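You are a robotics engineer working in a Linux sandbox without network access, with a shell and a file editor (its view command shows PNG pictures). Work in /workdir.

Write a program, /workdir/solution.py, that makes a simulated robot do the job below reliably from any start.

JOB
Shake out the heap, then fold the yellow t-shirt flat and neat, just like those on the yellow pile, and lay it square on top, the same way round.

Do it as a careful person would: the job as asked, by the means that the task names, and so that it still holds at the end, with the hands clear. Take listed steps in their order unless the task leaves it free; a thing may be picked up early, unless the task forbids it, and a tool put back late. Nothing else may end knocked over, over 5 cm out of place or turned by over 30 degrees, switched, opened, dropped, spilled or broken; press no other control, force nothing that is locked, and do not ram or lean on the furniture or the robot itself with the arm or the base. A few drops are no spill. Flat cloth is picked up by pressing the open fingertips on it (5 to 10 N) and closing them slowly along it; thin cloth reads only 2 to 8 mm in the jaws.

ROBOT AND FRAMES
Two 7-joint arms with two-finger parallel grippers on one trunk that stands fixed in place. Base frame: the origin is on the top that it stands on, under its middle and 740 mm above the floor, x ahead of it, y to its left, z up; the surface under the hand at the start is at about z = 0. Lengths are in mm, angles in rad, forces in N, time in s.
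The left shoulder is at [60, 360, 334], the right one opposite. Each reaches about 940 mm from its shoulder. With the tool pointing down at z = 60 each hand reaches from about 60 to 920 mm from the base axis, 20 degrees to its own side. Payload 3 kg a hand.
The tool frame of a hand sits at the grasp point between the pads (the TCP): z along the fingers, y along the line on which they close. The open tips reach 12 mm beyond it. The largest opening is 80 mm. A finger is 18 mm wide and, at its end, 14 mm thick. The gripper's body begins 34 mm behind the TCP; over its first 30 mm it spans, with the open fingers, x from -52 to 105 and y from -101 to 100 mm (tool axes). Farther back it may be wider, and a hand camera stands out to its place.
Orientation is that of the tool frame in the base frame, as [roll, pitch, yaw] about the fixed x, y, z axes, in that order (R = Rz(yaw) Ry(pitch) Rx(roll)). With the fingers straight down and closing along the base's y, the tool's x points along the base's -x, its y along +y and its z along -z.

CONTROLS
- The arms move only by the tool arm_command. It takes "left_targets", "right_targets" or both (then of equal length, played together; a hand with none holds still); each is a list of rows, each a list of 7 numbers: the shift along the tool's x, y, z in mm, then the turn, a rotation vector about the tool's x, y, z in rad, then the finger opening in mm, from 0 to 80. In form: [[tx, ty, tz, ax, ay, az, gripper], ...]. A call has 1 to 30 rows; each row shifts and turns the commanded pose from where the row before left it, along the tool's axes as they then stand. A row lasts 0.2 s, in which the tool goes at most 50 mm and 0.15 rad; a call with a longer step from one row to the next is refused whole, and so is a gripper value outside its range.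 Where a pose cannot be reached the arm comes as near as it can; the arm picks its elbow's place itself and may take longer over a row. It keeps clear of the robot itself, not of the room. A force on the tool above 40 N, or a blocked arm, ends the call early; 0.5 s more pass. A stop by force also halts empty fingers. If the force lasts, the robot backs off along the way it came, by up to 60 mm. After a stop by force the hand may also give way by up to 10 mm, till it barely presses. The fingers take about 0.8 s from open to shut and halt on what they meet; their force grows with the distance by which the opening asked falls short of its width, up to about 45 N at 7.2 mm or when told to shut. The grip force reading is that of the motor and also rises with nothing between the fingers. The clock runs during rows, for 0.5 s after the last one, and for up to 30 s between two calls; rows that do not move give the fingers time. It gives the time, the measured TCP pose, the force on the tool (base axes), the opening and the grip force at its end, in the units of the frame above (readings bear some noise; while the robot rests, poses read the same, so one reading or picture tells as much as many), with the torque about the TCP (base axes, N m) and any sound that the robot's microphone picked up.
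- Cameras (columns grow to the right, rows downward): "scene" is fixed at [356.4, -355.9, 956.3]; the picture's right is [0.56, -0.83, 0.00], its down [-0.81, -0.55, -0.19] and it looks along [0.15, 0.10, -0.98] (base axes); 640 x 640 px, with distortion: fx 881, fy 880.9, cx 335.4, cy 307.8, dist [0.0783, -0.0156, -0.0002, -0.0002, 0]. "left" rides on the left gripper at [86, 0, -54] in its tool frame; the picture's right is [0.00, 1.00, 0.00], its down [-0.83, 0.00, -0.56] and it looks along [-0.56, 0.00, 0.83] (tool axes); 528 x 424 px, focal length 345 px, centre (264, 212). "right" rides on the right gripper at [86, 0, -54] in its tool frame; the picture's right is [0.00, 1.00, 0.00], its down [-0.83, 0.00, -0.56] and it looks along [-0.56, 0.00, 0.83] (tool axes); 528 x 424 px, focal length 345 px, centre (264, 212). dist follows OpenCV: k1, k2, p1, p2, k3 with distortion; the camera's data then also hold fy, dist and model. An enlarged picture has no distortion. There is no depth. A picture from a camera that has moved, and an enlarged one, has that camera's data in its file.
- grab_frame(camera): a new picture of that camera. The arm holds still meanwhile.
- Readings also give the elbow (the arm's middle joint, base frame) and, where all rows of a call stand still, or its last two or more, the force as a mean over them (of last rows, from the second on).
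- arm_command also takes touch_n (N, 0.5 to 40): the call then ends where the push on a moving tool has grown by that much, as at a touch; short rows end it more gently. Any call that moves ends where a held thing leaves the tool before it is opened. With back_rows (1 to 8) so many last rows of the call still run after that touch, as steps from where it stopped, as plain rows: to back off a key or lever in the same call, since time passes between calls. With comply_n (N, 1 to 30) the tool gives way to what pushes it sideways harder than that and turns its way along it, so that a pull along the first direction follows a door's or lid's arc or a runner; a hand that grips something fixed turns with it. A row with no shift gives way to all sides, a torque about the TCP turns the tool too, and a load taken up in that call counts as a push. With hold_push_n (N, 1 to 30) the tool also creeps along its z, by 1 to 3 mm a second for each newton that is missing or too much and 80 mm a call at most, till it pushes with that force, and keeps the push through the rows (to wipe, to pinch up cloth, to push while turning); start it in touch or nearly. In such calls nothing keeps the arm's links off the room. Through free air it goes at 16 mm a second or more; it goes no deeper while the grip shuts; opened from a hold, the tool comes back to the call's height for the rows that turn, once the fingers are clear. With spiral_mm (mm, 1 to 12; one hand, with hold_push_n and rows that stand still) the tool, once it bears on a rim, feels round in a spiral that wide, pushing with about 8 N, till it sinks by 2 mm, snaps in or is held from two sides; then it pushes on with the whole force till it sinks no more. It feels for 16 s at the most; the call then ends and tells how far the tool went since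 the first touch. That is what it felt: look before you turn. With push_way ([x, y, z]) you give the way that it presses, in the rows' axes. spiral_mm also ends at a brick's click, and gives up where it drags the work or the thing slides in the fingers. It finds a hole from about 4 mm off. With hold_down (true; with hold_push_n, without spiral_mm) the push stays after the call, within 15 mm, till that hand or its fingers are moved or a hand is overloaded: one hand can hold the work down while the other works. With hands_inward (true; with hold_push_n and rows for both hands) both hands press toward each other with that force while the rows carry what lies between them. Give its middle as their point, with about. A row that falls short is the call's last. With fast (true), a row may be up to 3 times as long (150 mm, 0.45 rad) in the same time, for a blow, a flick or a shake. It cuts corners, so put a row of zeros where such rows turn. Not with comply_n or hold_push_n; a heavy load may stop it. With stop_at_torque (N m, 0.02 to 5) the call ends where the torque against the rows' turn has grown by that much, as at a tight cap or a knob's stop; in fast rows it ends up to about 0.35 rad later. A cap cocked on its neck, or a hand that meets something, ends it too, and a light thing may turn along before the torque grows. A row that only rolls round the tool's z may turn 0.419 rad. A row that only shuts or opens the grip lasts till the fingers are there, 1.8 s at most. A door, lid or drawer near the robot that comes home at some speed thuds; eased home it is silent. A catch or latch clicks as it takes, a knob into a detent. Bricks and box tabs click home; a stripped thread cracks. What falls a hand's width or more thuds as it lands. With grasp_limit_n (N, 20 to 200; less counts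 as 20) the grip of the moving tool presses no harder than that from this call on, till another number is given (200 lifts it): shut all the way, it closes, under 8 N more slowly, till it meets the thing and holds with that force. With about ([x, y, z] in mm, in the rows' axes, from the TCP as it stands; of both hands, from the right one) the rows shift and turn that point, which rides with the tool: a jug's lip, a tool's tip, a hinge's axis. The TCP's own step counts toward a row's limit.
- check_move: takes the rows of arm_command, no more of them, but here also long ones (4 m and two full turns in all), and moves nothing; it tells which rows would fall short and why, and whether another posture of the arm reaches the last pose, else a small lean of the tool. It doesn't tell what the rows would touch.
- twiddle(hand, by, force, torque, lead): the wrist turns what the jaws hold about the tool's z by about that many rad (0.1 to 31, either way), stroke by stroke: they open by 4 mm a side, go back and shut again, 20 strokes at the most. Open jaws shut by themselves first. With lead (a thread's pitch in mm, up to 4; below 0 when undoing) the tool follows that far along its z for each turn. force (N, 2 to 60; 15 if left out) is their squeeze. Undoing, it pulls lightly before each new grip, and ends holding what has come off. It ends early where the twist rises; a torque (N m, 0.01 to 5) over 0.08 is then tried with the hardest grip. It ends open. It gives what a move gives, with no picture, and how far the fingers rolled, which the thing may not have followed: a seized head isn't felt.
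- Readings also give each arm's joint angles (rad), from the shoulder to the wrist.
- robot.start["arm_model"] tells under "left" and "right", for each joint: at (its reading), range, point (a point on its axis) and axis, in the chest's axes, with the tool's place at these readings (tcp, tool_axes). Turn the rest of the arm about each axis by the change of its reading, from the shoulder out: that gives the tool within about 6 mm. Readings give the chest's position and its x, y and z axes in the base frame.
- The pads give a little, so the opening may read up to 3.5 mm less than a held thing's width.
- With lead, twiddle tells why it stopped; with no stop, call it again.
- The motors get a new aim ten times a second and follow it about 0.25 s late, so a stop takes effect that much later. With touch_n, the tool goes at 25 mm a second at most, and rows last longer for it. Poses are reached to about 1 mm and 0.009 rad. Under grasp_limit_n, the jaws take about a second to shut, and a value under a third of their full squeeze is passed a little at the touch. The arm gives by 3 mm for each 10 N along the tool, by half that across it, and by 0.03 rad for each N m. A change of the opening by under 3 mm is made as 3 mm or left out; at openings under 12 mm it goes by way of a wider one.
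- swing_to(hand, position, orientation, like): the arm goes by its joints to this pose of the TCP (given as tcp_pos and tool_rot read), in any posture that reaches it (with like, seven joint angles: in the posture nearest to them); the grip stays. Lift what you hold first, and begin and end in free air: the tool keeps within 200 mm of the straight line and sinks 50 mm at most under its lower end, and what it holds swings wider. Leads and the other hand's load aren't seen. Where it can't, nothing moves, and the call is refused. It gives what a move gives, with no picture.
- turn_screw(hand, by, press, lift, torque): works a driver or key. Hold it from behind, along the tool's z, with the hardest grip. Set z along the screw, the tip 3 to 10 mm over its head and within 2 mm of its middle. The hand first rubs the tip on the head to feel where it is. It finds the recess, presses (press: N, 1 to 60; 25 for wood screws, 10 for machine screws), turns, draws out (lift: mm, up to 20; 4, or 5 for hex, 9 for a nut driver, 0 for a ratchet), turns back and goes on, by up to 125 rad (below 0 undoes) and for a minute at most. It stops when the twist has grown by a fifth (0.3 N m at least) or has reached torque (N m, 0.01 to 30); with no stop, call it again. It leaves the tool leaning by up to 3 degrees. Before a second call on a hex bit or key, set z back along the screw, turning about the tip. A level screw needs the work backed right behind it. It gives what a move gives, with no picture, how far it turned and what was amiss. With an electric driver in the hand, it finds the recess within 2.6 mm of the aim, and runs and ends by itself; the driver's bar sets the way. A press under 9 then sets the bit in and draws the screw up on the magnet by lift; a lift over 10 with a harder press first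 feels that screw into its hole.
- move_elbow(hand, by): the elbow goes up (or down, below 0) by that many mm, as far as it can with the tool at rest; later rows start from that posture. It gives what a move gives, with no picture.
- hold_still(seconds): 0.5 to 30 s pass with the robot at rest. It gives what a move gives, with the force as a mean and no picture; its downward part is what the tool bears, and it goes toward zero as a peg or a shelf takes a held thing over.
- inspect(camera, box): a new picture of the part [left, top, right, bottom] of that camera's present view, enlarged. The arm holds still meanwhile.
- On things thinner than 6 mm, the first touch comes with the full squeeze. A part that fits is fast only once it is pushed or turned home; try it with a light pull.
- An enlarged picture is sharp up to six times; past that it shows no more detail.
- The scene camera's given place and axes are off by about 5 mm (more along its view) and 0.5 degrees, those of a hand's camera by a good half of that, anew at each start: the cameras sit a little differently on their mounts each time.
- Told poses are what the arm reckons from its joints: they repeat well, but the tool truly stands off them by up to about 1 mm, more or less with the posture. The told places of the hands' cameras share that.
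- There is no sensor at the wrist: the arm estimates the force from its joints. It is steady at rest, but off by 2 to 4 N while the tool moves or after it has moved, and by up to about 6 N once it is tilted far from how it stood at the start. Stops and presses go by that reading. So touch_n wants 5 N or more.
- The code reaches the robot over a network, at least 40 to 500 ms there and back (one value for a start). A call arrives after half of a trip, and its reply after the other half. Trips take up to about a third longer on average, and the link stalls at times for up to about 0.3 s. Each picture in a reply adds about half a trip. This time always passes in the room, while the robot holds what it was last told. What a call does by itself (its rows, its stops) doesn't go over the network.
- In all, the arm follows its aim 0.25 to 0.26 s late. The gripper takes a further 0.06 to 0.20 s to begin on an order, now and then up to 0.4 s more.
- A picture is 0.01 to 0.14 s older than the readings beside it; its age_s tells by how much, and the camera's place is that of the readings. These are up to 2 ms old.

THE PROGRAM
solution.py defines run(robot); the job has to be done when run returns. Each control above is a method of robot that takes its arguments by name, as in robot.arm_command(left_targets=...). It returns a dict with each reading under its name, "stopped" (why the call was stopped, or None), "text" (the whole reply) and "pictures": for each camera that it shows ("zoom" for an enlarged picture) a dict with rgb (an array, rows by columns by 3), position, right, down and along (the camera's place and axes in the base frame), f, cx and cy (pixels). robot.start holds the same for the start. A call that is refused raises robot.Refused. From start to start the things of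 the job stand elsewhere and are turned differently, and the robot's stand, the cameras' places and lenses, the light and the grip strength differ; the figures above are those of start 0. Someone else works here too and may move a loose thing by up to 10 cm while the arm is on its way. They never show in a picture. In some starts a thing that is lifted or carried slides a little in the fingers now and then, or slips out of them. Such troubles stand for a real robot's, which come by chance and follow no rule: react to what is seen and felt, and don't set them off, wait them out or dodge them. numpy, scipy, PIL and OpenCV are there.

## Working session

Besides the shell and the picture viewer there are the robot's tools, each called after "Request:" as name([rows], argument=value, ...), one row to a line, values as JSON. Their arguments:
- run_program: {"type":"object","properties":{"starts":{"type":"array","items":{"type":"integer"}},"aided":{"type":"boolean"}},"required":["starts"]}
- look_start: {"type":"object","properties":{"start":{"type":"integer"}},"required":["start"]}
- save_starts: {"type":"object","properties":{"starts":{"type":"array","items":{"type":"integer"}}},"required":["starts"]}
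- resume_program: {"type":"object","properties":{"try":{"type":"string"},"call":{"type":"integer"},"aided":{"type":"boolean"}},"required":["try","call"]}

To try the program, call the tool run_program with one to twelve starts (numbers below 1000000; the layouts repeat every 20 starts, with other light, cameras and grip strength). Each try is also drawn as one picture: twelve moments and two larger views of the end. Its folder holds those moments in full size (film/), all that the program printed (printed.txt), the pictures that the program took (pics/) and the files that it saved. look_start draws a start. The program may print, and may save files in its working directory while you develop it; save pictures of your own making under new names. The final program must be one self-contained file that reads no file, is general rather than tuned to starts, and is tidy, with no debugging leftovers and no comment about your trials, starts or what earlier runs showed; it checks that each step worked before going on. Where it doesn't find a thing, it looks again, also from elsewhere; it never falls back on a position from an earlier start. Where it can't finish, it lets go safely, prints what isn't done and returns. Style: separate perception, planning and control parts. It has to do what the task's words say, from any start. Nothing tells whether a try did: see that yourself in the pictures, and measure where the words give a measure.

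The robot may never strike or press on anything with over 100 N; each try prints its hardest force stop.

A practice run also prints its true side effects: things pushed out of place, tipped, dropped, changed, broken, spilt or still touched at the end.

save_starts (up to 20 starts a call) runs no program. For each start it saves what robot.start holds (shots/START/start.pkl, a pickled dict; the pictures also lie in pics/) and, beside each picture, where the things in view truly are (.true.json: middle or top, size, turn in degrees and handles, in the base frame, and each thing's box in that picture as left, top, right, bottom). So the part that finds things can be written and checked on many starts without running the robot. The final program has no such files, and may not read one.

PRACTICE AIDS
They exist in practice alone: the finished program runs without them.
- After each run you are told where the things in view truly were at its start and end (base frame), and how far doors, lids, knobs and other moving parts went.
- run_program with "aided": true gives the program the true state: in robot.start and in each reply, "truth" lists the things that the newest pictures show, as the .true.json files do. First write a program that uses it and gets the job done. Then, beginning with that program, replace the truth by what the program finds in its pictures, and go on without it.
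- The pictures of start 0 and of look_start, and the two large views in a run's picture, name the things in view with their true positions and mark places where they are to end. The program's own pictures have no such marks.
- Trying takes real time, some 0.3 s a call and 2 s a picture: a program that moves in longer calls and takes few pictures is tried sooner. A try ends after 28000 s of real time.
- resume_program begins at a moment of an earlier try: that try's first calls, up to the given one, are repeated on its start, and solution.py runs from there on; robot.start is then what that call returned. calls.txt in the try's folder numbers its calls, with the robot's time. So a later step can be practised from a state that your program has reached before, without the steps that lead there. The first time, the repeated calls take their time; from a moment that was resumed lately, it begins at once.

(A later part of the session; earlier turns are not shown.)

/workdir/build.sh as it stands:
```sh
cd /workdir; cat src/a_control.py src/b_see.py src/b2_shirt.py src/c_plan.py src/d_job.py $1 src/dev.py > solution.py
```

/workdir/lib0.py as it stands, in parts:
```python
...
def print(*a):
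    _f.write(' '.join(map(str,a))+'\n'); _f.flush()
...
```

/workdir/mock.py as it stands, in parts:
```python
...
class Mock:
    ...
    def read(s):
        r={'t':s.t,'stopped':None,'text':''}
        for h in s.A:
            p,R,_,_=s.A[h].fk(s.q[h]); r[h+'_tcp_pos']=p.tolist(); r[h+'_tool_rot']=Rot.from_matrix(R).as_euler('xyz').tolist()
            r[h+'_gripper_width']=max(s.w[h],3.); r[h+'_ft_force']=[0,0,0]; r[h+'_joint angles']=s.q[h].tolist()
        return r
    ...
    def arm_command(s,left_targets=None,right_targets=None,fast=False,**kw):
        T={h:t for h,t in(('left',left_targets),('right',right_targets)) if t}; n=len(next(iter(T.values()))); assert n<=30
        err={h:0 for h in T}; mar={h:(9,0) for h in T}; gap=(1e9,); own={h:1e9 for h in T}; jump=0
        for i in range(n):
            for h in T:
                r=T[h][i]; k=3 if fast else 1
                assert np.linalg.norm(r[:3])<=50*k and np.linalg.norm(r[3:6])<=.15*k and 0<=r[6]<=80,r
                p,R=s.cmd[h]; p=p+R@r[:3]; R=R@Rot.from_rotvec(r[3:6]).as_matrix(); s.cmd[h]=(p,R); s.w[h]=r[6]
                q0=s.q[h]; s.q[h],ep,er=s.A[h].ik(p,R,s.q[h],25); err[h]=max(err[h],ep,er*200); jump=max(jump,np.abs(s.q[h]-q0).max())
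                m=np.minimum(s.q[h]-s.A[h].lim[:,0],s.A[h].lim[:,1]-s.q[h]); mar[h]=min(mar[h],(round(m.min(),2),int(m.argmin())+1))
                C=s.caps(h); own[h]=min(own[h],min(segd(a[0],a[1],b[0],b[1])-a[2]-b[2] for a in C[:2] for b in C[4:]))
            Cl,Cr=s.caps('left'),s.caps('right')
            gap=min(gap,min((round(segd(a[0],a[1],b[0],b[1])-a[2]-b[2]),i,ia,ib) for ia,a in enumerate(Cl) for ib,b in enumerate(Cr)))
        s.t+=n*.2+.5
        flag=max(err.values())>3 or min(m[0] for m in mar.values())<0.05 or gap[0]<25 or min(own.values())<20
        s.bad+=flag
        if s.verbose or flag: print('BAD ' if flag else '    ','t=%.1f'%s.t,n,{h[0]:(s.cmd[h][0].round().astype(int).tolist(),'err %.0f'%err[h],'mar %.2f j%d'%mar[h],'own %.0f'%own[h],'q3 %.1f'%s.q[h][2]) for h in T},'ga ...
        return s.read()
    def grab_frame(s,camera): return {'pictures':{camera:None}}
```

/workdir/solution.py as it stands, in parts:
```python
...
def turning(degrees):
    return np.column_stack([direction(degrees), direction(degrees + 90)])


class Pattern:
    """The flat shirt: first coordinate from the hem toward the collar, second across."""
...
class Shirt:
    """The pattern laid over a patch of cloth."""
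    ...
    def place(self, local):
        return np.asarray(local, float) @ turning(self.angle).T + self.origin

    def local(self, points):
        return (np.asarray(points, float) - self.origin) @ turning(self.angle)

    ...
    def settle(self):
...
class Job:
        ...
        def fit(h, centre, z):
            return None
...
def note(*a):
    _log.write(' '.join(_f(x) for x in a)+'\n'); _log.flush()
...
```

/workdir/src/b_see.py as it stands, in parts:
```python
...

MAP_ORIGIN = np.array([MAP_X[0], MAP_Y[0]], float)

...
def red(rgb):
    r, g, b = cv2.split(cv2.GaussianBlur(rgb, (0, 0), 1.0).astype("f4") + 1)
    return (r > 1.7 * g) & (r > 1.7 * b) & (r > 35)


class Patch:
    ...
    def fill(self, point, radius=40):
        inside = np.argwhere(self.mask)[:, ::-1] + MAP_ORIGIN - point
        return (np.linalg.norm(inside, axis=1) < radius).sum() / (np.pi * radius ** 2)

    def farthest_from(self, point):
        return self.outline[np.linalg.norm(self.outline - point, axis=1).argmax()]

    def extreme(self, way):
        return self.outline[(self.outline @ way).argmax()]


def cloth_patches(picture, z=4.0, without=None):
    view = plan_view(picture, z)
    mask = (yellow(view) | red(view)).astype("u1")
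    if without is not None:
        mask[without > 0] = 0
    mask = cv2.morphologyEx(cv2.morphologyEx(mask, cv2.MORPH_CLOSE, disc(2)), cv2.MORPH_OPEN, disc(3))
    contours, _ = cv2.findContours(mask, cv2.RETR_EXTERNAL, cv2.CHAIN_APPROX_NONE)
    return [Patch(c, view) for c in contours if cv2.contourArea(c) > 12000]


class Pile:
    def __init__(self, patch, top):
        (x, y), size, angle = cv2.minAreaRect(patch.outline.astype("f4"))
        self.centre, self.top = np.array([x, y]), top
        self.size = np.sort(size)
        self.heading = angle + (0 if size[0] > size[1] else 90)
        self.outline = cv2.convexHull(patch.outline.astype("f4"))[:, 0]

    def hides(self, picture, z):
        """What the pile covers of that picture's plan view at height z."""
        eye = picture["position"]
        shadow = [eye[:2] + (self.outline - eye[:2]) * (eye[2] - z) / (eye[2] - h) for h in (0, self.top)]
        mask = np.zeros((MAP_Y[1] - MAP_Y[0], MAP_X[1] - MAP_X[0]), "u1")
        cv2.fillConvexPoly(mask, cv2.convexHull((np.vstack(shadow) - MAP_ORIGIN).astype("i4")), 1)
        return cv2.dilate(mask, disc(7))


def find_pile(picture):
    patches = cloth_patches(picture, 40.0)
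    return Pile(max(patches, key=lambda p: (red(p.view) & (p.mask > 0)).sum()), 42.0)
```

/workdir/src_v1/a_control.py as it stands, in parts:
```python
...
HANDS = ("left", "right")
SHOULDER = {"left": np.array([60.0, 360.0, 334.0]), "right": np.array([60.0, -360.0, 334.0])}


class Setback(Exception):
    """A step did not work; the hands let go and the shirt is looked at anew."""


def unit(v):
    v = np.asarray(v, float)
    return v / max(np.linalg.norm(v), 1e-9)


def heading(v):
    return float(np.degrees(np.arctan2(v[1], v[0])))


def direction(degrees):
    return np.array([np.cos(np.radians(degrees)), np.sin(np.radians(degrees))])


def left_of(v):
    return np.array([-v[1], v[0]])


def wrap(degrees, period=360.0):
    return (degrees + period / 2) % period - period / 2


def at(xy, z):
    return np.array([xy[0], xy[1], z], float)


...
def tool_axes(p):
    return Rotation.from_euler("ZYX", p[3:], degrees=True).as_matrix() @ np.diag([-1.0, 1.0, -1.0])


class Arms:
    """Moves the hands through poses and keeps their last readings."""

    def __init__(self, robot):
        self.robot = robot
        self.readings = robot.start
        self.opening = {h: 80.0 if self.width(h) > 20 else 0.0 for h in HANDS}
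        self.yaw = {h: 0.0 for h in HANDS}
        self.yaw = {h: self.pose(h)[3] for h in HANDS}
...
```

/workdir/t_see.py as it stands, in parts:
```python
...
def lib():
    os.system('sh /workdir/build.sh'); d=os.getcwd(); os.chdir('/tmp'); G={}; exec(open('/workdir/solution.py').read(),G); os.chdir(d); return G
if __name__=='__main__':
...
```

View /workdir/view/a.png

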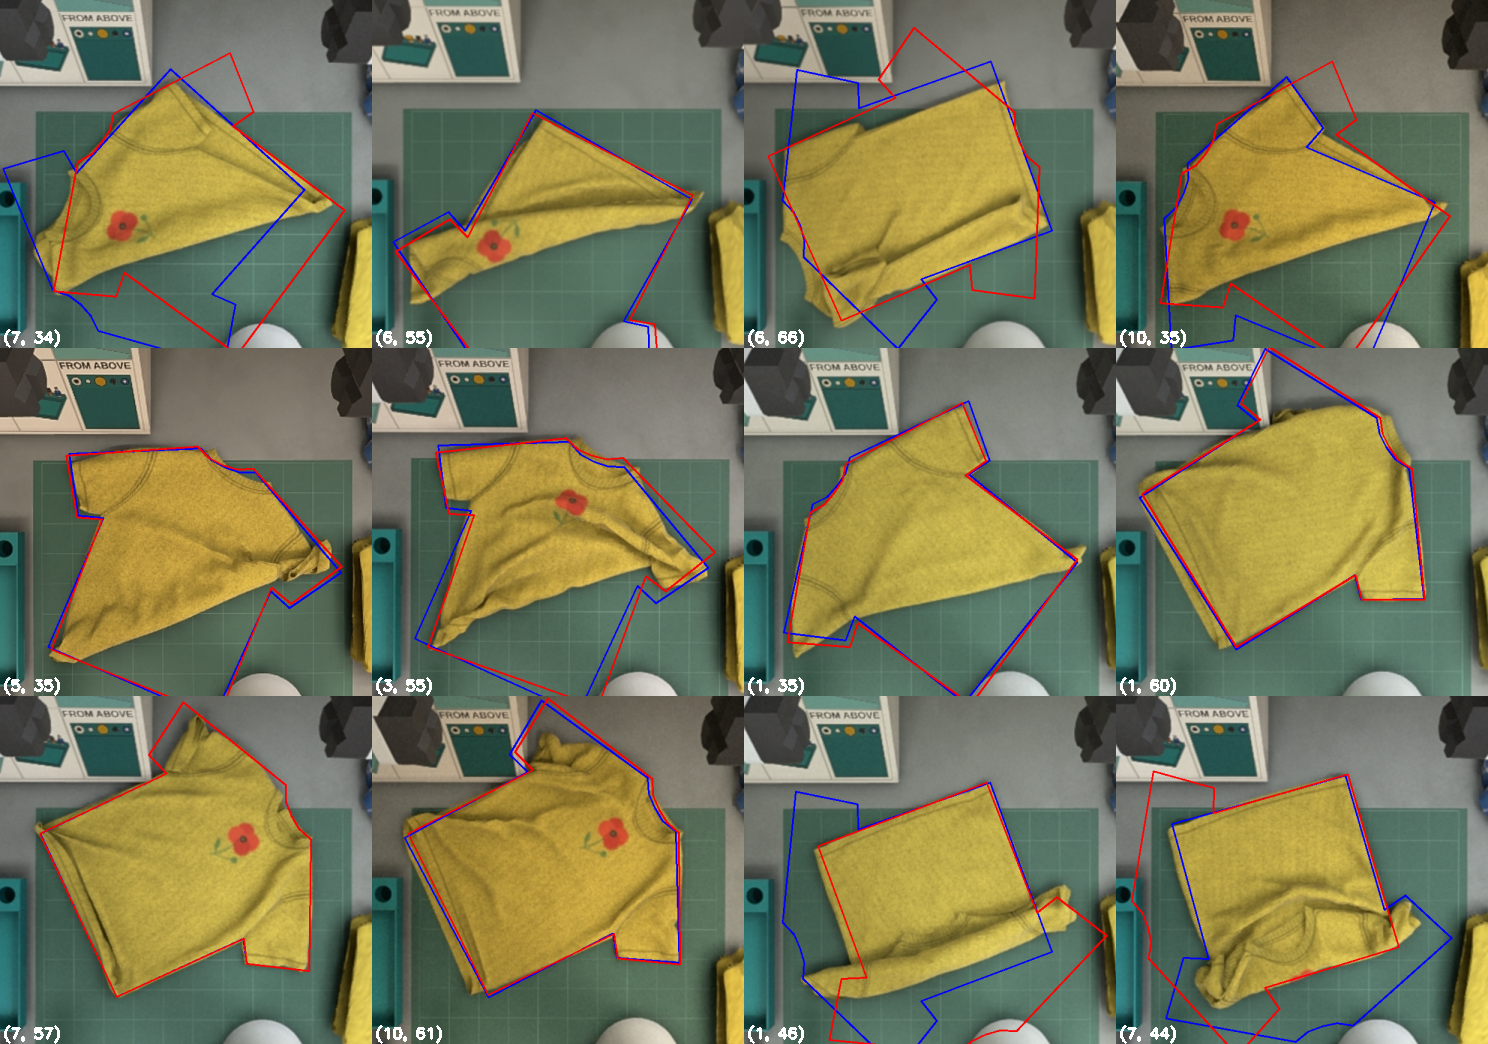

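```bash
cd /workdir && python - <<'E'
s=open('src/a_control.py').read()
i=s.index('class Arms:')
s=s[:i]+'''def table_height(p):
    """The height of the TCP at which the fingertips, leaning as in this pose, meet the bare table."""
    lean = np.radians(p[4])
    return 12.3 * np.cos(lean) + 9 * abs(np.sin(lean))


def moved(p, x=0.0, y=0.0, z=0.0):
    return p + [x, y, z, 0, 0, 0]


class Arms:
    """Moves the hands through poses and keeps their last readings."""

    def __init__(self, robot):
        self.robot = robot
        self.readings = robot.start
        self.opening = {h: 80.0 if self.width(h) > 20 else 0.0 for h in HANDS}
        self.angles = {h: np.zeros(3) for h in HANDS}
        self._read_angles()

    def _read_angles(self):
        for hand in HANDS:
            axes = Rotation.from_euler("xyz", self.readings[hand + "_tool_rot"]).as_matrix()
            angles = Rotation.from_matrix(axes @ FINGERS_DOWN).as_euler("ZYX", degrees=True)
            angles[0] = self.angles[hand][0] + wrap(angles[0] - self.angles[hand][0])
            self.angles[hand] = angles

    def width(self, hand):
        return self.readings[hand + "_gripper_width"]

    def pose(self, hand):
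        return np.array([*self.readings[hand + "_tcp_pos"], *self.angles[hand]])

    def _send(self, rows, **options):
        self.readings = self.robot.arm_command(**{h + "_targets": r for h, r in rows.items()}, **options)
        for hand in rows:
            self.opening[hand] = rows[hand][-1][6]
        if self.readings["stopped"]:
            self._read_angles()
            raise Setback(self.readings["stopped"])

    def follow(self, *legs):
        """Runs legs (poses by hand, with 'speed' in mm/s, 'rows' at least and 'open' in mm) in one go."""
        hands = [h for h in HANDS if any(h in leg for leg in legs)]
        grip = {h: self.opening[h] for h in hands}
        track = {h: [self.pose(h)] for h in hands}
        grips = {h: [] for h in hands}
        for leg in legs:
            change = {h: leg[h] - track[h][-1] if h in leg else np.zeros(6) for h in hands}
            step = leg.get("speed", 240.0) * 0.2
            turn = min(24.0, max(8.0, step / 5.5))
            count = max(leg.get("rows", 1), *(int(np.ceil(max(np.linalg.norm(c[:3]) / step, np.abs(c[3:]).sum() / turn)))
                                              for c in change.values()))
            for h in hands:
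                if h in leg:
                    grip[h] = float(leg.get("open", grip[h]))
                track[h] += [track[h][-1] + change[h] * k / count for k in range(1, count + 1)]
                grips[h] += [grip[h]] * count
        for first in range(0, len(grips[hands[0]]), 30):
            self._play({h: track[h][first:first + 31] for h in hands}, {h: grips[h][first:first + 30] for h in hands})

    def _play(self, track, grips):
        rows = {h: [] for h in track}
        for h, poses in track.items():
            for a, b, grip in zip(poses, poses[1:], grips[h]):
                axes = tool_axes(a)
                spin = Rotation.from_matrix(axes.T @ tool_axes(b)).as_rotvec()
                rows[h].append([*(axes.T @ (b[:3] - a[:3])).tolist(), *spin.tolist(), grip])
            self.angles[h] = poses[-1][3:]
        every = np.vstack(list(rows.values()))
        fast = np.linalg.norm(every[:, :3], axis=1).max() > 49.5 or np.linalg.norm(every[:, 3:6], axis=1).max() > 0.149
        self._send(rows, **({"fast": True} if fast else {}))
        for h, poses in track.items():
            turned = Rotation.from_euler("xyz", self.readings[h + "_tool_rot"]).inv() * Rotation.from_matrix(tool_axes(poses[-1]))
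            if np.linalg.norm(self.pose(h)[:3] - poses[-1][:3]) > 15 or turned.magnitude() > 0.06:
                self._read_angles()
                raise Setback("the %s hand fell short" % h)

    def pinch(self, grips, opening=40.0, push=6.0):
        """Presses the open fingertips on the cloth at the given poses and closes them along it."""
        above = {h: moved(g, z=110) for h, g in grips.items()}
        self.follow(dict(above, speed=550, open=opening), above, {h: moved(g, z=6) for h, g in grips.items()})
        self._send({h: [[0, 0, 0, 0, 0, 0, opening]] * 5 for h in grips}, hold_push_n=push)
        bare = [h for h in grips if self.pose(h)[2] < table_height(grips[h]) + 1.2]
        pressed = [h for h in grips if h not in bare]
        if bare:
            self._send({h: [[0, 0, -3, 0, 0, 0, opening], [0, 0, 0, 0, 0, 0, 0]] for h in bare})
        if pressed:
            self._send({h: [[0, 0, 0, 0, 0, 0, opening / 2], [0, 0, 0, 0, 0, 0, 0]] for h in pressed}, hold_push_n=push)
        self.check_hold(grips)

    def check_hold(self, hands):
        for hand in hands:
            if self.width(hand) < 1.0:
                raise Setback("nothing in the %s hand" % hand)

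    def let_go(self, hands, opening=30.0):
        here = {h: self.pose(h) for h in hands}
        self.follow(dict(here, open=opening), {h: moved(p, z=110) for h, p in here.items()})

    def picture(self, camera):
        return self.robot.grab_frame(camera=camera)["pictures"][camera]
'''
s=s.replace('''as_matrix() @ np.diag([-1.0, 1.0, -1.0])
''','''as_matrix() @ FINGERS_DOWN
''').replace('''

class Setback''','''FINGERS_DOWN = np.diag([-1.0, 1.0, -1.0])


class Setback''',1).replace('334.0])}\nFINGERS','334.0])}\nFINGERS')
open('src/a_control.py','w').write(s)
E
head -12 src/a_control.py
cat > src/c_plan.py <<'E'


# ---------------------------------------------------------------- planning

SURVEY = pose((430, -240), 500, 0, 34)
PARK = pose((400, 300), 420, -30)
# What stands round the free part of the table: x from, x to, y from, y to, height.
SURROUNDINGS = np.array([(740, 900, -900, 400, 900), (528, 740, -175, 250, 40), (542, 740, -175, 250, 80),
                         (557, 740, -175, 250, 130), (575, 740, -175, 250, 270), (105, 370, 28, 260, 28),
                         (-100, 95, 45, 260, 110), (-60, 55, -55, 55, 900), (450, 640, -740, -525, 52),
                         (-60, 135, -440, -280, 400)], float)
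HAND_POINTS = np.array([(x, y, z) for z in (-34, -80) for x, y in
                        ((105, 25), (105, -25), (32, 100), (32, -100), (-32, 100), (-32, -100), (-52, 0), (0, 50), (0, -50))], float)


def wrist_reach(hand, p):
    """How far the wrist's centre lies from the shoulder."""
    fingers = tool_axes(p)[:, 2]
    flange = p[:3] - 207 * fingers
    out = at(unit((flange - SHOULDER[hand])[:2]), 0)
    return np.linalg.norm(flange - 88 * unit(out - (out @ fingers) * fingers) - SHOULDER[hand])


def in_reach(hand, p):
    return 240 < wrist_reach(hand, p) < 695


def eased(hand, p):
    """The pose, leant toward or away from the shoulder as far as the arm's reach asks for."""
    away = np.radians(heading(p[:2] - SHOULDER[hand][:2]) - p[3])
    sign = 1 if wrist_reach(hand, p) > 450 else -1
    for lean in range(0, 62, 2):
        leant = p + sign * lean * np.array([0, 0, 0, 0, -np.cos(away), np.sin(away)])
        if in_reach(hand, leant):
            break
    return leant


def clearance(p, pile):
    """How far the hand's body stays from the table and from what stands on it."""
    x, y, z = (p[:3] + HAND_POINTS @ tool_axes(p).T).T
    boxes = np.vstack([SURROUNDINGS, pile.box()]).T[:, :, None]
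    return min(z.min(), np.max([boxes[0] - x, x - boxes[1], boxes[2] - y, y - boxes[3], z - boxes[4]], axis=0).min())


def plan_pinch(hand, point, closing, pile, yaw_near=None):
    """The pose in which the hand best pinches at a point, closing along a heading; and its cost."""
    bearing = heading(point - SHOULDER[hand][:2])
    best = (None, np.inf)
    for swerve in (0, 15, -15, 30, -30, 45, -45, 60, -60, 75, -75, 90):
        for half_turn in (0, 180):
            yaw = bearing + wrap(closing - 90 + swerve + half_turn - bearing)
            for pitch in (0, 10, -10, 20, -20, 30, -30, 40):
                cost = abs(swerve) + 0.6 * abs(pitch) + 0.3 * abs(yaw - (bearing if yaw_near is None else yaw_near))
                if cost >= best[1] or abs(yaw - bearing) > 150:
                    continue
                p = pose(point + direction(yaw) * 8 * np.sin(np.radians(pitch)), 0, yaw, pitch)
                p[2] = table_height(p) + 2
                if all(in_reach(hand, moved(p, z=z)) for z in (0, 60, 120)) and clearance(p, pile) > 3:
                    best = (p, cost)
    return best
E
python - <<'E'
s=open('/workdir/src/b_see.py').read()
s=s.replace('''    def hides(self''','''    def box(self):
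        low, high = self.outline.min(0) - 12, self.outline.max(0) + 12
        return low[0], high[0], low[1], high[1], self.top

    def hides(self''').replace("self.heading = angle + (0 if size[0] > size[1] else 90)","self.heading = wrap(angle + (0 if size[0] > size[1] else 90), 180)")
open('/workdir/src/b_see.py','w').write(s)
E
cat > src/d_job.py <<'E'


LAY = Shirt(None, (430, -368), 125)
FOLD = 90.0


def both(left, right, **options):
    return dict(left=eased("left", left), right=eased("right", right), **options)


def shaking(leg, stroke, times):
    low = {h: moved(leg[h], z=-stroke) for h in HANDS if h in leg}
    high = {h: leg[h] for h in low}
    return [dict(low, speed=745), low, dict(high, speed=745), high] * times


class Job:
    def __init__(self, robot):
        self.arms = Arms(robot)
        self.pile = None

    def survey(self, name=''):
        arms = self.arms
        arms.follow(dict(left=PARK, right=SURVEY, speed=550, open=80), dict(right=SURVEY))
        picture = arms.picture("right")
        patches = cloth_patches(picture, without=self.pile.hides(picture, 4.0))
        if not patches:
            raise Setback("no shirt in view")
        cloth = max(patches, key=lambda p: p.area)
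        note('look', name, 'area', cloth.area)
        return cloth

    def look_at_pile(self):
        view = pose((250, -550), 380, 0, 34)
        self.arms.follow(dict(left=PARK, right=view, speed=500, open=80), dict(left=PARK))
        self.pile = find_pile(self.arms.picture("right"))
        note('pile', self.pile.centre, self.pile.heading, self.pile.size)

    def grip(self, hand, point, closing, yaw_near=None):
        grip, _ = plan_pinch(hand, point, closing, self.pile, yaw_near)
        if grip is None:
            raise Setback("the %s hand cannot reach the cloth" % hand)
        return grip

    def tip_grip(self, hand, cloth, tip, inset=20):
        inward = cloth.inward(tip)
        return self.grip(hand, tip + inset * inward, heading(inward) + 90)

    def pair_grips(self, left, right):
        """Grips that close across the line between two points, the cameras outward."""
        axis = 90 + wrap(heading(left - right) - 90)
        return dict(left=self.grip("left", left, axis + 90, axis - 180), right=self.grip("right", right, axis + 90, axis))

    def hang_and_lay(self, grip):
        arms = self.arms
        arms.pinch({"right": grip})
        top = dict(right=pose((340, -130), 640, 35, -10), speed=500)
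        end = np.array([560.0, -430.0])
        way = direction(127)
        arms.follow(dict(right=moved(grip, z=150), speed=400), top, *shaking(top, 145, 2))
        start = pose(end + 500 * way, 530, 35, 0)
        arms.follow(dict(right=start, speed=300), dict(right=start, rows=2),
                    dict(right=pose(end + 40 * way, 40, 0, 0), speed=300), dict(right=pose(end, 25, 0, 0)))
        arms.check_hold(["right"])
        arms.let_go(["right"], 40)

    def spread(self, grips):
        """Lifts by two points, shakes, and lays the cloth down trailing away from the robot."""
        arms = self.arms
        arms.pinch(grips)
        line = (grips["left"] - grips["right"])[:2]
        axis, span = 90 + wrap(heading(line) - 90), np.linalg.norm(line)
        end, out, half = np.array([268.0, -212.0]), direction(20), direction(110) * span / 2
        end -= direction(110) * max(0, span - 470) / 2
        yaw = dict(left=np.clip(grips["left"][3] + 110 - axis, -130, 10), right=np.clip(grips["right"][3] + 110 - axis, -30, 110))

        def pair(ahead, z, **options):
            return both(pose(end + ahead * out + half, z, yaw["left"]), pose(end + ahead * out - half, z, yaw["right"]), **options)

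        top = pair(150, 420, speed=350)
        arms.follow(both(*(moved(grips[h], z=150) for h in HANDS), speed=350), top, *shaking(top, 120, 2))
        arms.follow(pair(280, 300), pair(280, 300, rows=2), pair(0, 30))
        arms.check_hold(HANDS)
        arms.let_go(HANDS, 40)

    def side_lay(self, tip, corner):
        """Lifts the shirt by a sleeve's tip and the hem corner of that side, and lays it with that side folded in."""
        arms = self.arms
        grips = self.pair_grips(tip, corner)
        arms.pinch(grips)
        axis = 90 + wrap(heading(tip - corner) - 90)
        twist = dict(left=np.clip(wrap(grips["left"][3] - axis + 180), -70, 45), right=np.clip(wrap(grips["right"][3] - axis), -90, 15))
        span = np.clip(np.linalg.norm(tip - corner), 285, 305)
        rise, sleeve, hem = 95.0, 142.0, 47.0
        length = np.sqrt(span ** 2 - rise ** 2)
        note('side', grips, twist, span)

        def pair(across, z, roll=0, right_across=None, lift=rise, **options):
            return both(pose(LAY.place((13 + length, -across)), z + lift, LAY.angle - 180 + twist["left"], 0, -roll),
                        pose(LAY.place((13, -(across if right_across is None else right_across))), z, LAY.angle + twist["right"], 0, roll), **options)

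        top = pair(110, 560, speed=350)
        arms.follow(both(*(moved(grips[h], z=160) for h in HANDS), speed=350), top, *shaking(top, 120, 2))
        drag = 0.0
        legs = [pair(275, 430, right_across=215), pair(275, 430, right_across=215, rows=3), pair(265, 395, right_across=210),
                pair(205, 360, right_across=185), pair(130, 283), pair(-FOLD, 12 + hem + 5, 12)]
        for a in np.radians([22, 45, 68, 84]):
            legs.append(pair(-FOLD + (sleeve - 6) * np.sin(a), 22 + (hem - 5) * np.cos(a), 12 * np.cos(a),
                             right_across=-FOLD + (hem - 6) * np.sin(a), lift=rise * np.cos(a)))
        legs.append(pair(-FOLD + sleeve - 6, 22, 0, right_across=-FOLD + hem - 6, lift=3))
        arms.follow(*legs[:5])
        arms.picture("left"); arms.picture("right")
        arms.follow(*legs[5:])
        arms.check_hold(HANDS)
        arms.let_go(HANDS)

    def fold_over(self, grips, hinge, across, opening=40.0, land=24):
        """Turns what the hands pinch over a line, given by a point and the way from it to the grips."""
        arms = self.arms
        arms.pinch(grips, opening)
        radius = {h: (grips[h][:2] - hinge) @ across for h in HANDS}
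        legs = []
        for a in np.radians([25, 50, 75, 100, 125, 150, 168, 180]):
            poses = []
            for h in HANDS:
                r = radius[h] - 9 * a / np.pi
                p = grips[h].copy()
                p[:2] += across * (r * np.cos(a) - radius[h])
                p[2] += 0.85 * r * np.sin(a) + (land - 14) * a / np.pi
                p[4] *= max(0, 1 - a / 1.5)
                poses.append(p)
            legs.append(both(*poses))
        arms.follow(*legs)
        arms.check_hold(HANDS)
        arms.let_go(HANDS)

    def far_side(self, shirt):
        cloth = shirt.patch
        corner = cloth.extreme(turning(shirt.angle) @ unit((-1, -1)))
        tip = cloth.extreme(turning(shirt.angle) @ unit((0.35, -1)))
        axes = turning(shirt.angle)
        return tip + axes @ (-12, 14), corner + axes @ (14, 13)

    def carry(self, packet, angle):
        arms = self.arms
        u = direction(angle)
        along = (packet.outline - packet.centre) @ u
        across = (packet.outline - packet.centre) @ left_of(u)
        middle = (across.max() + across.min()) / 2
        edge = along[abs(across - middle) < 12].max()
        back = along[abs(across - middle) < 50].min()
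        note('packet', along.max() - back, across.max() - across.min(), 'edge to back', edge - back)
        opening, inset = ((60, 27), (50, 30), (70, 30))[VAR % 3]
        point = packet.centre + u * (edge - inset) + left_of(u) * middle
        grip = pose(point, 18, angle + 90)
        arms.pinch({"right": grip}, opening, 8)
        length = edge - inset - back
        legs = [dict(right=moved(grip, *(u * length * (np.cos(a) - 1)), length * np.sin(a))) for a in np.radians([20, 45, 70, 90])]
        top = moved(legs[-1]["right"], z=110)
        w = direction(self.pile.heading)
        rear = self.pile.centre - w * 109
        yaw = self.pile.heading - 90
        arms.follow(*legs, dict(right=top), dict(right=pose((400, -330), top[2], yaw + 60)), dict(right=pose((400, -480), top[2], yaw, 0, -30)))
        arms.picture("right"); arms.picture("scene")

        def over(ahead, z, roll, **options):
            return dict(right=eased("right", pose(rear + w * ahead, self.pile.top + z, yaw, 0, roll)), **options)

        arms.follow(over(150, length + 75, -45), over(-5, length + 40, -45), over(-5, length + 40, -45, rows=4), over(0, length + 5, -45),
                    *[over(length * np.cos(a) * 0.97, 22 + (length - 22) * np.sin(a) * 0.9, -45, speed=150) for a in np.radians([70, 50, 30, 12])],
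                    over(length + 5, 22, -45, speed=100))
        arms.picture("right")
        arms.check_hold(["right"])
        here = arms.pose("right")
        arms.follow(dict(right=here, open=20), dict(right=moved(here, *(w * 50), 45), speed=150), dict(right=moved(here, *(w * 70), 150)))

    def run(self):
        arms = self.arms
        global VAR
        VAR = int(abs(arms.pose('left')[0]) * 10) % 3
        note('variant', VAR)
        arms.follow(dict({h: moved(arms.pose(h), z=max(0, 370 - arms.pose(h)[2])) for h in HANDS}, speed=500))
        self.look_at_pile()
        for attempt in range(3):
            try:
                return self.attempt()
            except Setback as e:
                note('SETBACK', str(e)[:120])
                arms.let_go(HANDS, 40)

    def attempt(self):
        cloth = self.survey('heap')
        hull = cv2.convexHull(cloth.outline.astype("f4"))[:, 0]
        def merit(p):
            return cloth.fill(p) * 200 + plan_pinch("right", p + 20 * cloth.inward(p), heading(cloth.inward(p)) + 90, self.pile)[1] * 0.5
        tip = min(cv2.approxPolyDP(hull[:, None], 6, True)[:, 0], key=merit)
        for k in range(3):
            self.hang_and_lay(self.tip_grip("right", cloth, tip))
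            cloth = self.survey('cone')
            apex = cloth.extreme(direction(-55))
            tip = cloth.farthest_from(apex)
            length = np.linalg.norm(tip - apex)
            note('length', length, apex, tip)
            if length > 450:
                break
        self.spread({"left": self.tip_grip("left", cloth, tip), "right": self.tip_grip("right", cloth, apex)})
        cloth = self.survey('diag')
        ends = [cloth.extreme(direction(a)) for a in (110, -70)]
        third = cloth.extreme(direction(20))
        corner = min(ends, key=lambda p: np.linalg.norm(p - third))
        note('third', third, ends, np.linalg.norm(corner - third))
        if not 270 < np.linalg.norm(corner - third) < 370:
            raise Setback('no side')
        pair = third + 19 * cloth.inward(third), corner + 22 * cloth.inward(corner)
        for k in range(4):
            self.side_lay(*pair)
            cloth = self.survey('side')
            shirt = Shirt(cloth, LAY.origin, LAY.angle).settle().settle()
            face_up = (red(cloth.view) & (cloth.mask > 0)).sum() > 500
            far = Pattern.POINTS[:, 1] < 0
            note('fit', shirt.origin, shirt.angle, shirt.fit.sum() * 6, shirt.fit[far].mean(), 'face up', face_up)
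            if shirt.fit[far].mean() < 0.45:
                raise Setback('not flat')
            pair = self.far_side(shirt)
            if not face_up and (k or shirt.fit[far].mean() > 0.75):
                break
        rim = shirt.local(cloth.outline)
        near = [rim[abs(rim[:, 0] - a) < 15, 1].max() for a in (40, 120, 200, 280, 350)]
        note('near edge', near)
        line = np.clip(np.mean(near) - 182 + 3, -100, -75)
        self.fold_over(self.pair_grips(*pair), shirt.place((0, line)), direction(shirt.angle - 90))
        cloth = self.survey('strip')
        rim = shirt.local(cloth.outline)
        note('strip', [(rim[abs(rim[:, 0] - a) < 15, 1].min(), rim[abs(rim[:, 0] - a) < 15, 1].max()) for a in (40, 120, 200, 280, 350)], rim[:, 0].min(), rim[:, 0].max())
        axes = turning(shirt.angle)
        far_corner = cloth.extreme(axes @ (-1, -1)) + axes @ (14, 20)
        near_corner = cloth.extreme(axes @ (-1, 1)) + axes @ (14, -20)
        top, bottom = rim[:, 0].max(), rim[abs(rim[:, 1]) < 50, 0].min()
        self.fold_over(self.pair_grips(far_corner, near_corner), shirt.place((top - 213, 0)), -direction(shirt.angle), land=28)
        packet = self.survey('packet')
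        self.look_at_pile()
        self.carry(packet, shirt.angle)
        self.arms.follow(dict(right=pose((250, -550), 380, 0, 34), speed=400, open=80), dict(left=PARK))
        self.arms.picture("right")
        self.arms.follow(dict(right=pose((430, -550), 200, 0, 25), speed=400, open=80), dict(left=PARK))
        self.arms.picture("right")


def run(robot):
    Job(robot).run()
E
cat > t_mock.py <<'E'
import numpy as np,cv2,mock,os,sys
os.system('sh build.sh'); os.chdir('/tmp')
G={}; exec(open('/workdir/solution.py').read(),G)
def patch(poly):
    m=np.zeros((940,820),'u1'); cv2.fillPoly(m,[(np.array(poly)-G['MAP_ORIGIN']).astype('i4')],1)
    c=cv2.findContours(m,cv2.RETR_EXTERNAL,cv2.CHAIN_APPROX_NONE)[0][0]; return G['Patch'](c,np.zeros((940,820,3),'u1'))
L=G['LAY']; C=G['Pattern'].CORNERS
side=L.place(np.minimum(C,[999,90])); strip=L.place(np.clip(C,[-9,-90],[999,90])); pack=L.place(np.clip(C,[190,-90],[999,90]))
for diag,pc in (([(175,25),(355,-455),(500,-230),(550,-240),(430,-120)],(250,-575)),([(175,25),(355,-455),(450,-220),(480,-50),(400,-30)],(102,-556))):
  seq=[[(214,-361),(305,-461),(426,-356),(342,-251)],[(572,-446),(380,-100),(270,-20),(200,-100)],diag,side,strip,pack]
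  it=iter(seq); G['cloth_patches']=lambda p,**k:[patch(next(it))]
  P=G['Pile'](patch(np.array(pc)+[(-109,-88),(109,-88),(109,88),(-109,88)]),42.); P.hides=lambda *a:None; G['find_pile']=lambda p:P
  G['_run'](mock.Mock(verbose=len(sys.argv)>1)); print()
E
sed -i "s/s.w\[h\]=r\[6\]/s.w[h]=r[6]/" mock.py; python t_mock.py; cat /tmp/log.txt | cut -c1-250
```

```text
import numpy as np
import cv2
from scipy.spatial.transform import Rotation

HANDS = ("left", "right")
SHOULDER = {"left": np.array([60.0, 360.0, 334.0]), "right": np.array([60.0, -360.0, 334.0])}
FINGERS_DOWN = np.diag([-1.0, 1.0, -1.0])


class Setback(Exception):
    """A step did not work; the hands let go and the shirt is looked at anew."""

BAD  t=32.2 4 {'l': ([188, 9, 140], 'err 0', 'mar 0.23 j4', 'own 198', 'q3 0.3'), 'r': ([353, -447, 140], 'err 0', 'mar 0.04 j4', 'own 121', 'q3 -0.0')} gap (255, 0, 3, 0) jump 0.18
BAD  t=36.8 12 {'l': ([529, -234, 23], 'err 0', 'mar 0.54 j2', 'own 224', 'q3 0.1'), 'r': ([359, -431, 23], 'err 0', 'mar 0.17 j4', 'own 147', 'q3 -0.1')} gap (-50, 7, 4, 3) jump 0.26
BAD  t=38.3 5 {'l': ([529, -234, 23], 'err 0', 'mar 0.54 j2', 'own 344', 'q3 0.1'), 'r': ([359, -431, 23], 'err 0', 'mar 0.25 j4', 'own 147', 'q3 -0.1')} gap (-50, 0, 4, 3) jump 0.01
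BAD  t=39.2 2 {'l': ([529, -234, 23], 'err 0', 'mar 0.54 j2', 'own 344', 'q3 0.1'), 'r': ([359, -431, 23], 'err 0', 'mar 0.26 j4', 'own 147', 'q3 -0.1')} gap (-50, 0, 4, 3) jump 0.01
BAD  t=43.9 21 {'l': ([359, -74, 655], 'err 0', 'mar 0.66 j2', 'own 239', 'q3 0.1'), 'r': ([513, -294, 560], 'err 0', 'mar 0.16 j4', 'own 148', 'q3 -0.1')} gap (-58, 4, 4, 4) jump 0.57
BAD  t=74.9 14 {'l': ([282, -32, 31], 'err 0', 'mar 0.50 j4', 'own 267', 'q3 -0.1'), 'r': ([166, -111, 30], 'err 0', 'mar 0.09 j4', 'own 72', 'q3 0.7')} gap (-61, 7, 4, 4) jump 0.59
BAD  t=76.2 4 {'l': ([282, -32, 141], 'err 0', 'mar 0.47 j4', 'own 267', 'q3 -0.2'), 'r': ([166, -111, 140], 'err 0', 'mar 0.06 j4', 'own 112', 'q3 0.9')} gap (-8, 0, 3, 3) jump 0.77
BAD  t=83.3 17 {'r': ([221, -71, 24], 'err 74', 'mar 0.00 j4', 'own 12', 'q3 -1.9')} gap (274, 12, 5, 4) jump 0.30

BAD  t=32.2 4 {'l': ([188, 9, 140], 'err 0', 'mar 0.23 j4', 'own 198', 'q3 0.3'), 'r': ([353, -447, 140], 'err 0', 'mar 0.04 j4', 'own 121', 'q3 -0.0')} gap (255, 0, 3, 0) jump 0.18
BAD  t=37.2 14 {'l': ([461, -60, 23], 'err 0', 'mar 0.54 j4', 'own 210', 'q3 -0.2'), 'r': ([193, 10, 22], 'err 0', 'mar 0.31 j4', 'own 193', 'q3 0.4')} gap (-7, 7, 4, 4) jump 0.20
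BAD  t=44.9 24 {'l': ([359, -74, 655], 'err 0', 'mar 0.76 j4', 'own 235', 'q3 0.1'), 'r': ([513, -294, 560], 'err 0', 'mar 0.32 j4', 'own 183', 'q3 -0.4')} gap (-68, 8, 3, 4) jump 0.57
BAD  t=75.9 14 {'l': ([282, -32, 31], 'err 0', 'mar 0.50 j4', 'own 267', 'q3 -0.1'), 'r': ([166, -111, 30], 'err 0', 'mar 0.09 j4', 'own 72', 'q3 0.7')} gap (-61, 7, 4, 4) jump 0.50
BAD  t=77.2 4 {'l': ([282, -32, 141], 'err 0', 'mar 0.47 j4', 'own 267', 'q3 -0.2'), 'r': ([166, -111, 140], 'err 0', 'mar 0.06 j4', 'own 112', 'q3 0.9')} gap (-8, 0, 3, 3) jump 0.71
BAD  t=84.3 17 {'r': ([221, -71, 24], 'err 74', 'mar 0.00 j4', 'own 11', 'q3 -1.9')} gap (274, 12, 5, 4) jump 0.29

variant 2
pile [250 -575] 0.00 [176 218]
look heap area 22395
look cone area 38799
length 522 [572 -446] [270 -20]
look diag area 66996
third [550 -240] [[175 25] [355 -455]] 290
side {left:[529 -234 17.21 -146 40 0.00] right:[359 -431 16.64 49 20 0.00]} {left:-15.00 right:0.00} 285
look side area 100864
fit [429 -368] 125 965 0.99 face up False
near edge [90 90 90 90 79]
look strip area 68575
strip [[-90 90] [-90 90] [-91 90] [-90 90] [-78 79]] -0.56 405
look packet area 34256
pile [250 -575] 0.00 [176 218]
packet 216 181 edge to back 204
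variant 2
pile [102 -556] 0.00 [176 218]
look heap area 22395
look cone area 38799
length 522 [572 -446] [270 -20]
look diag area 71686
third [480 -50] [[175 25] [355 -455]] 314
side {left:[461 -60 16.64 -195 20 0.00] right:[193 10.03 15.68 -14.54 10.00 0.00]} {left:0.00 right:0.00} 285
look side area 100864
fit [429 -368] 125 965 0.99 face up False
near edge [90 90 90 90 79]
look strip area 68575
strip [[-90 90] [-90 90] [-91 90] [-90 90] [-78 79]] -0.56 405
look packet area 34256
pile [102 -556] 0.00 [176 218]
packet 216 181 edge to back 204
```

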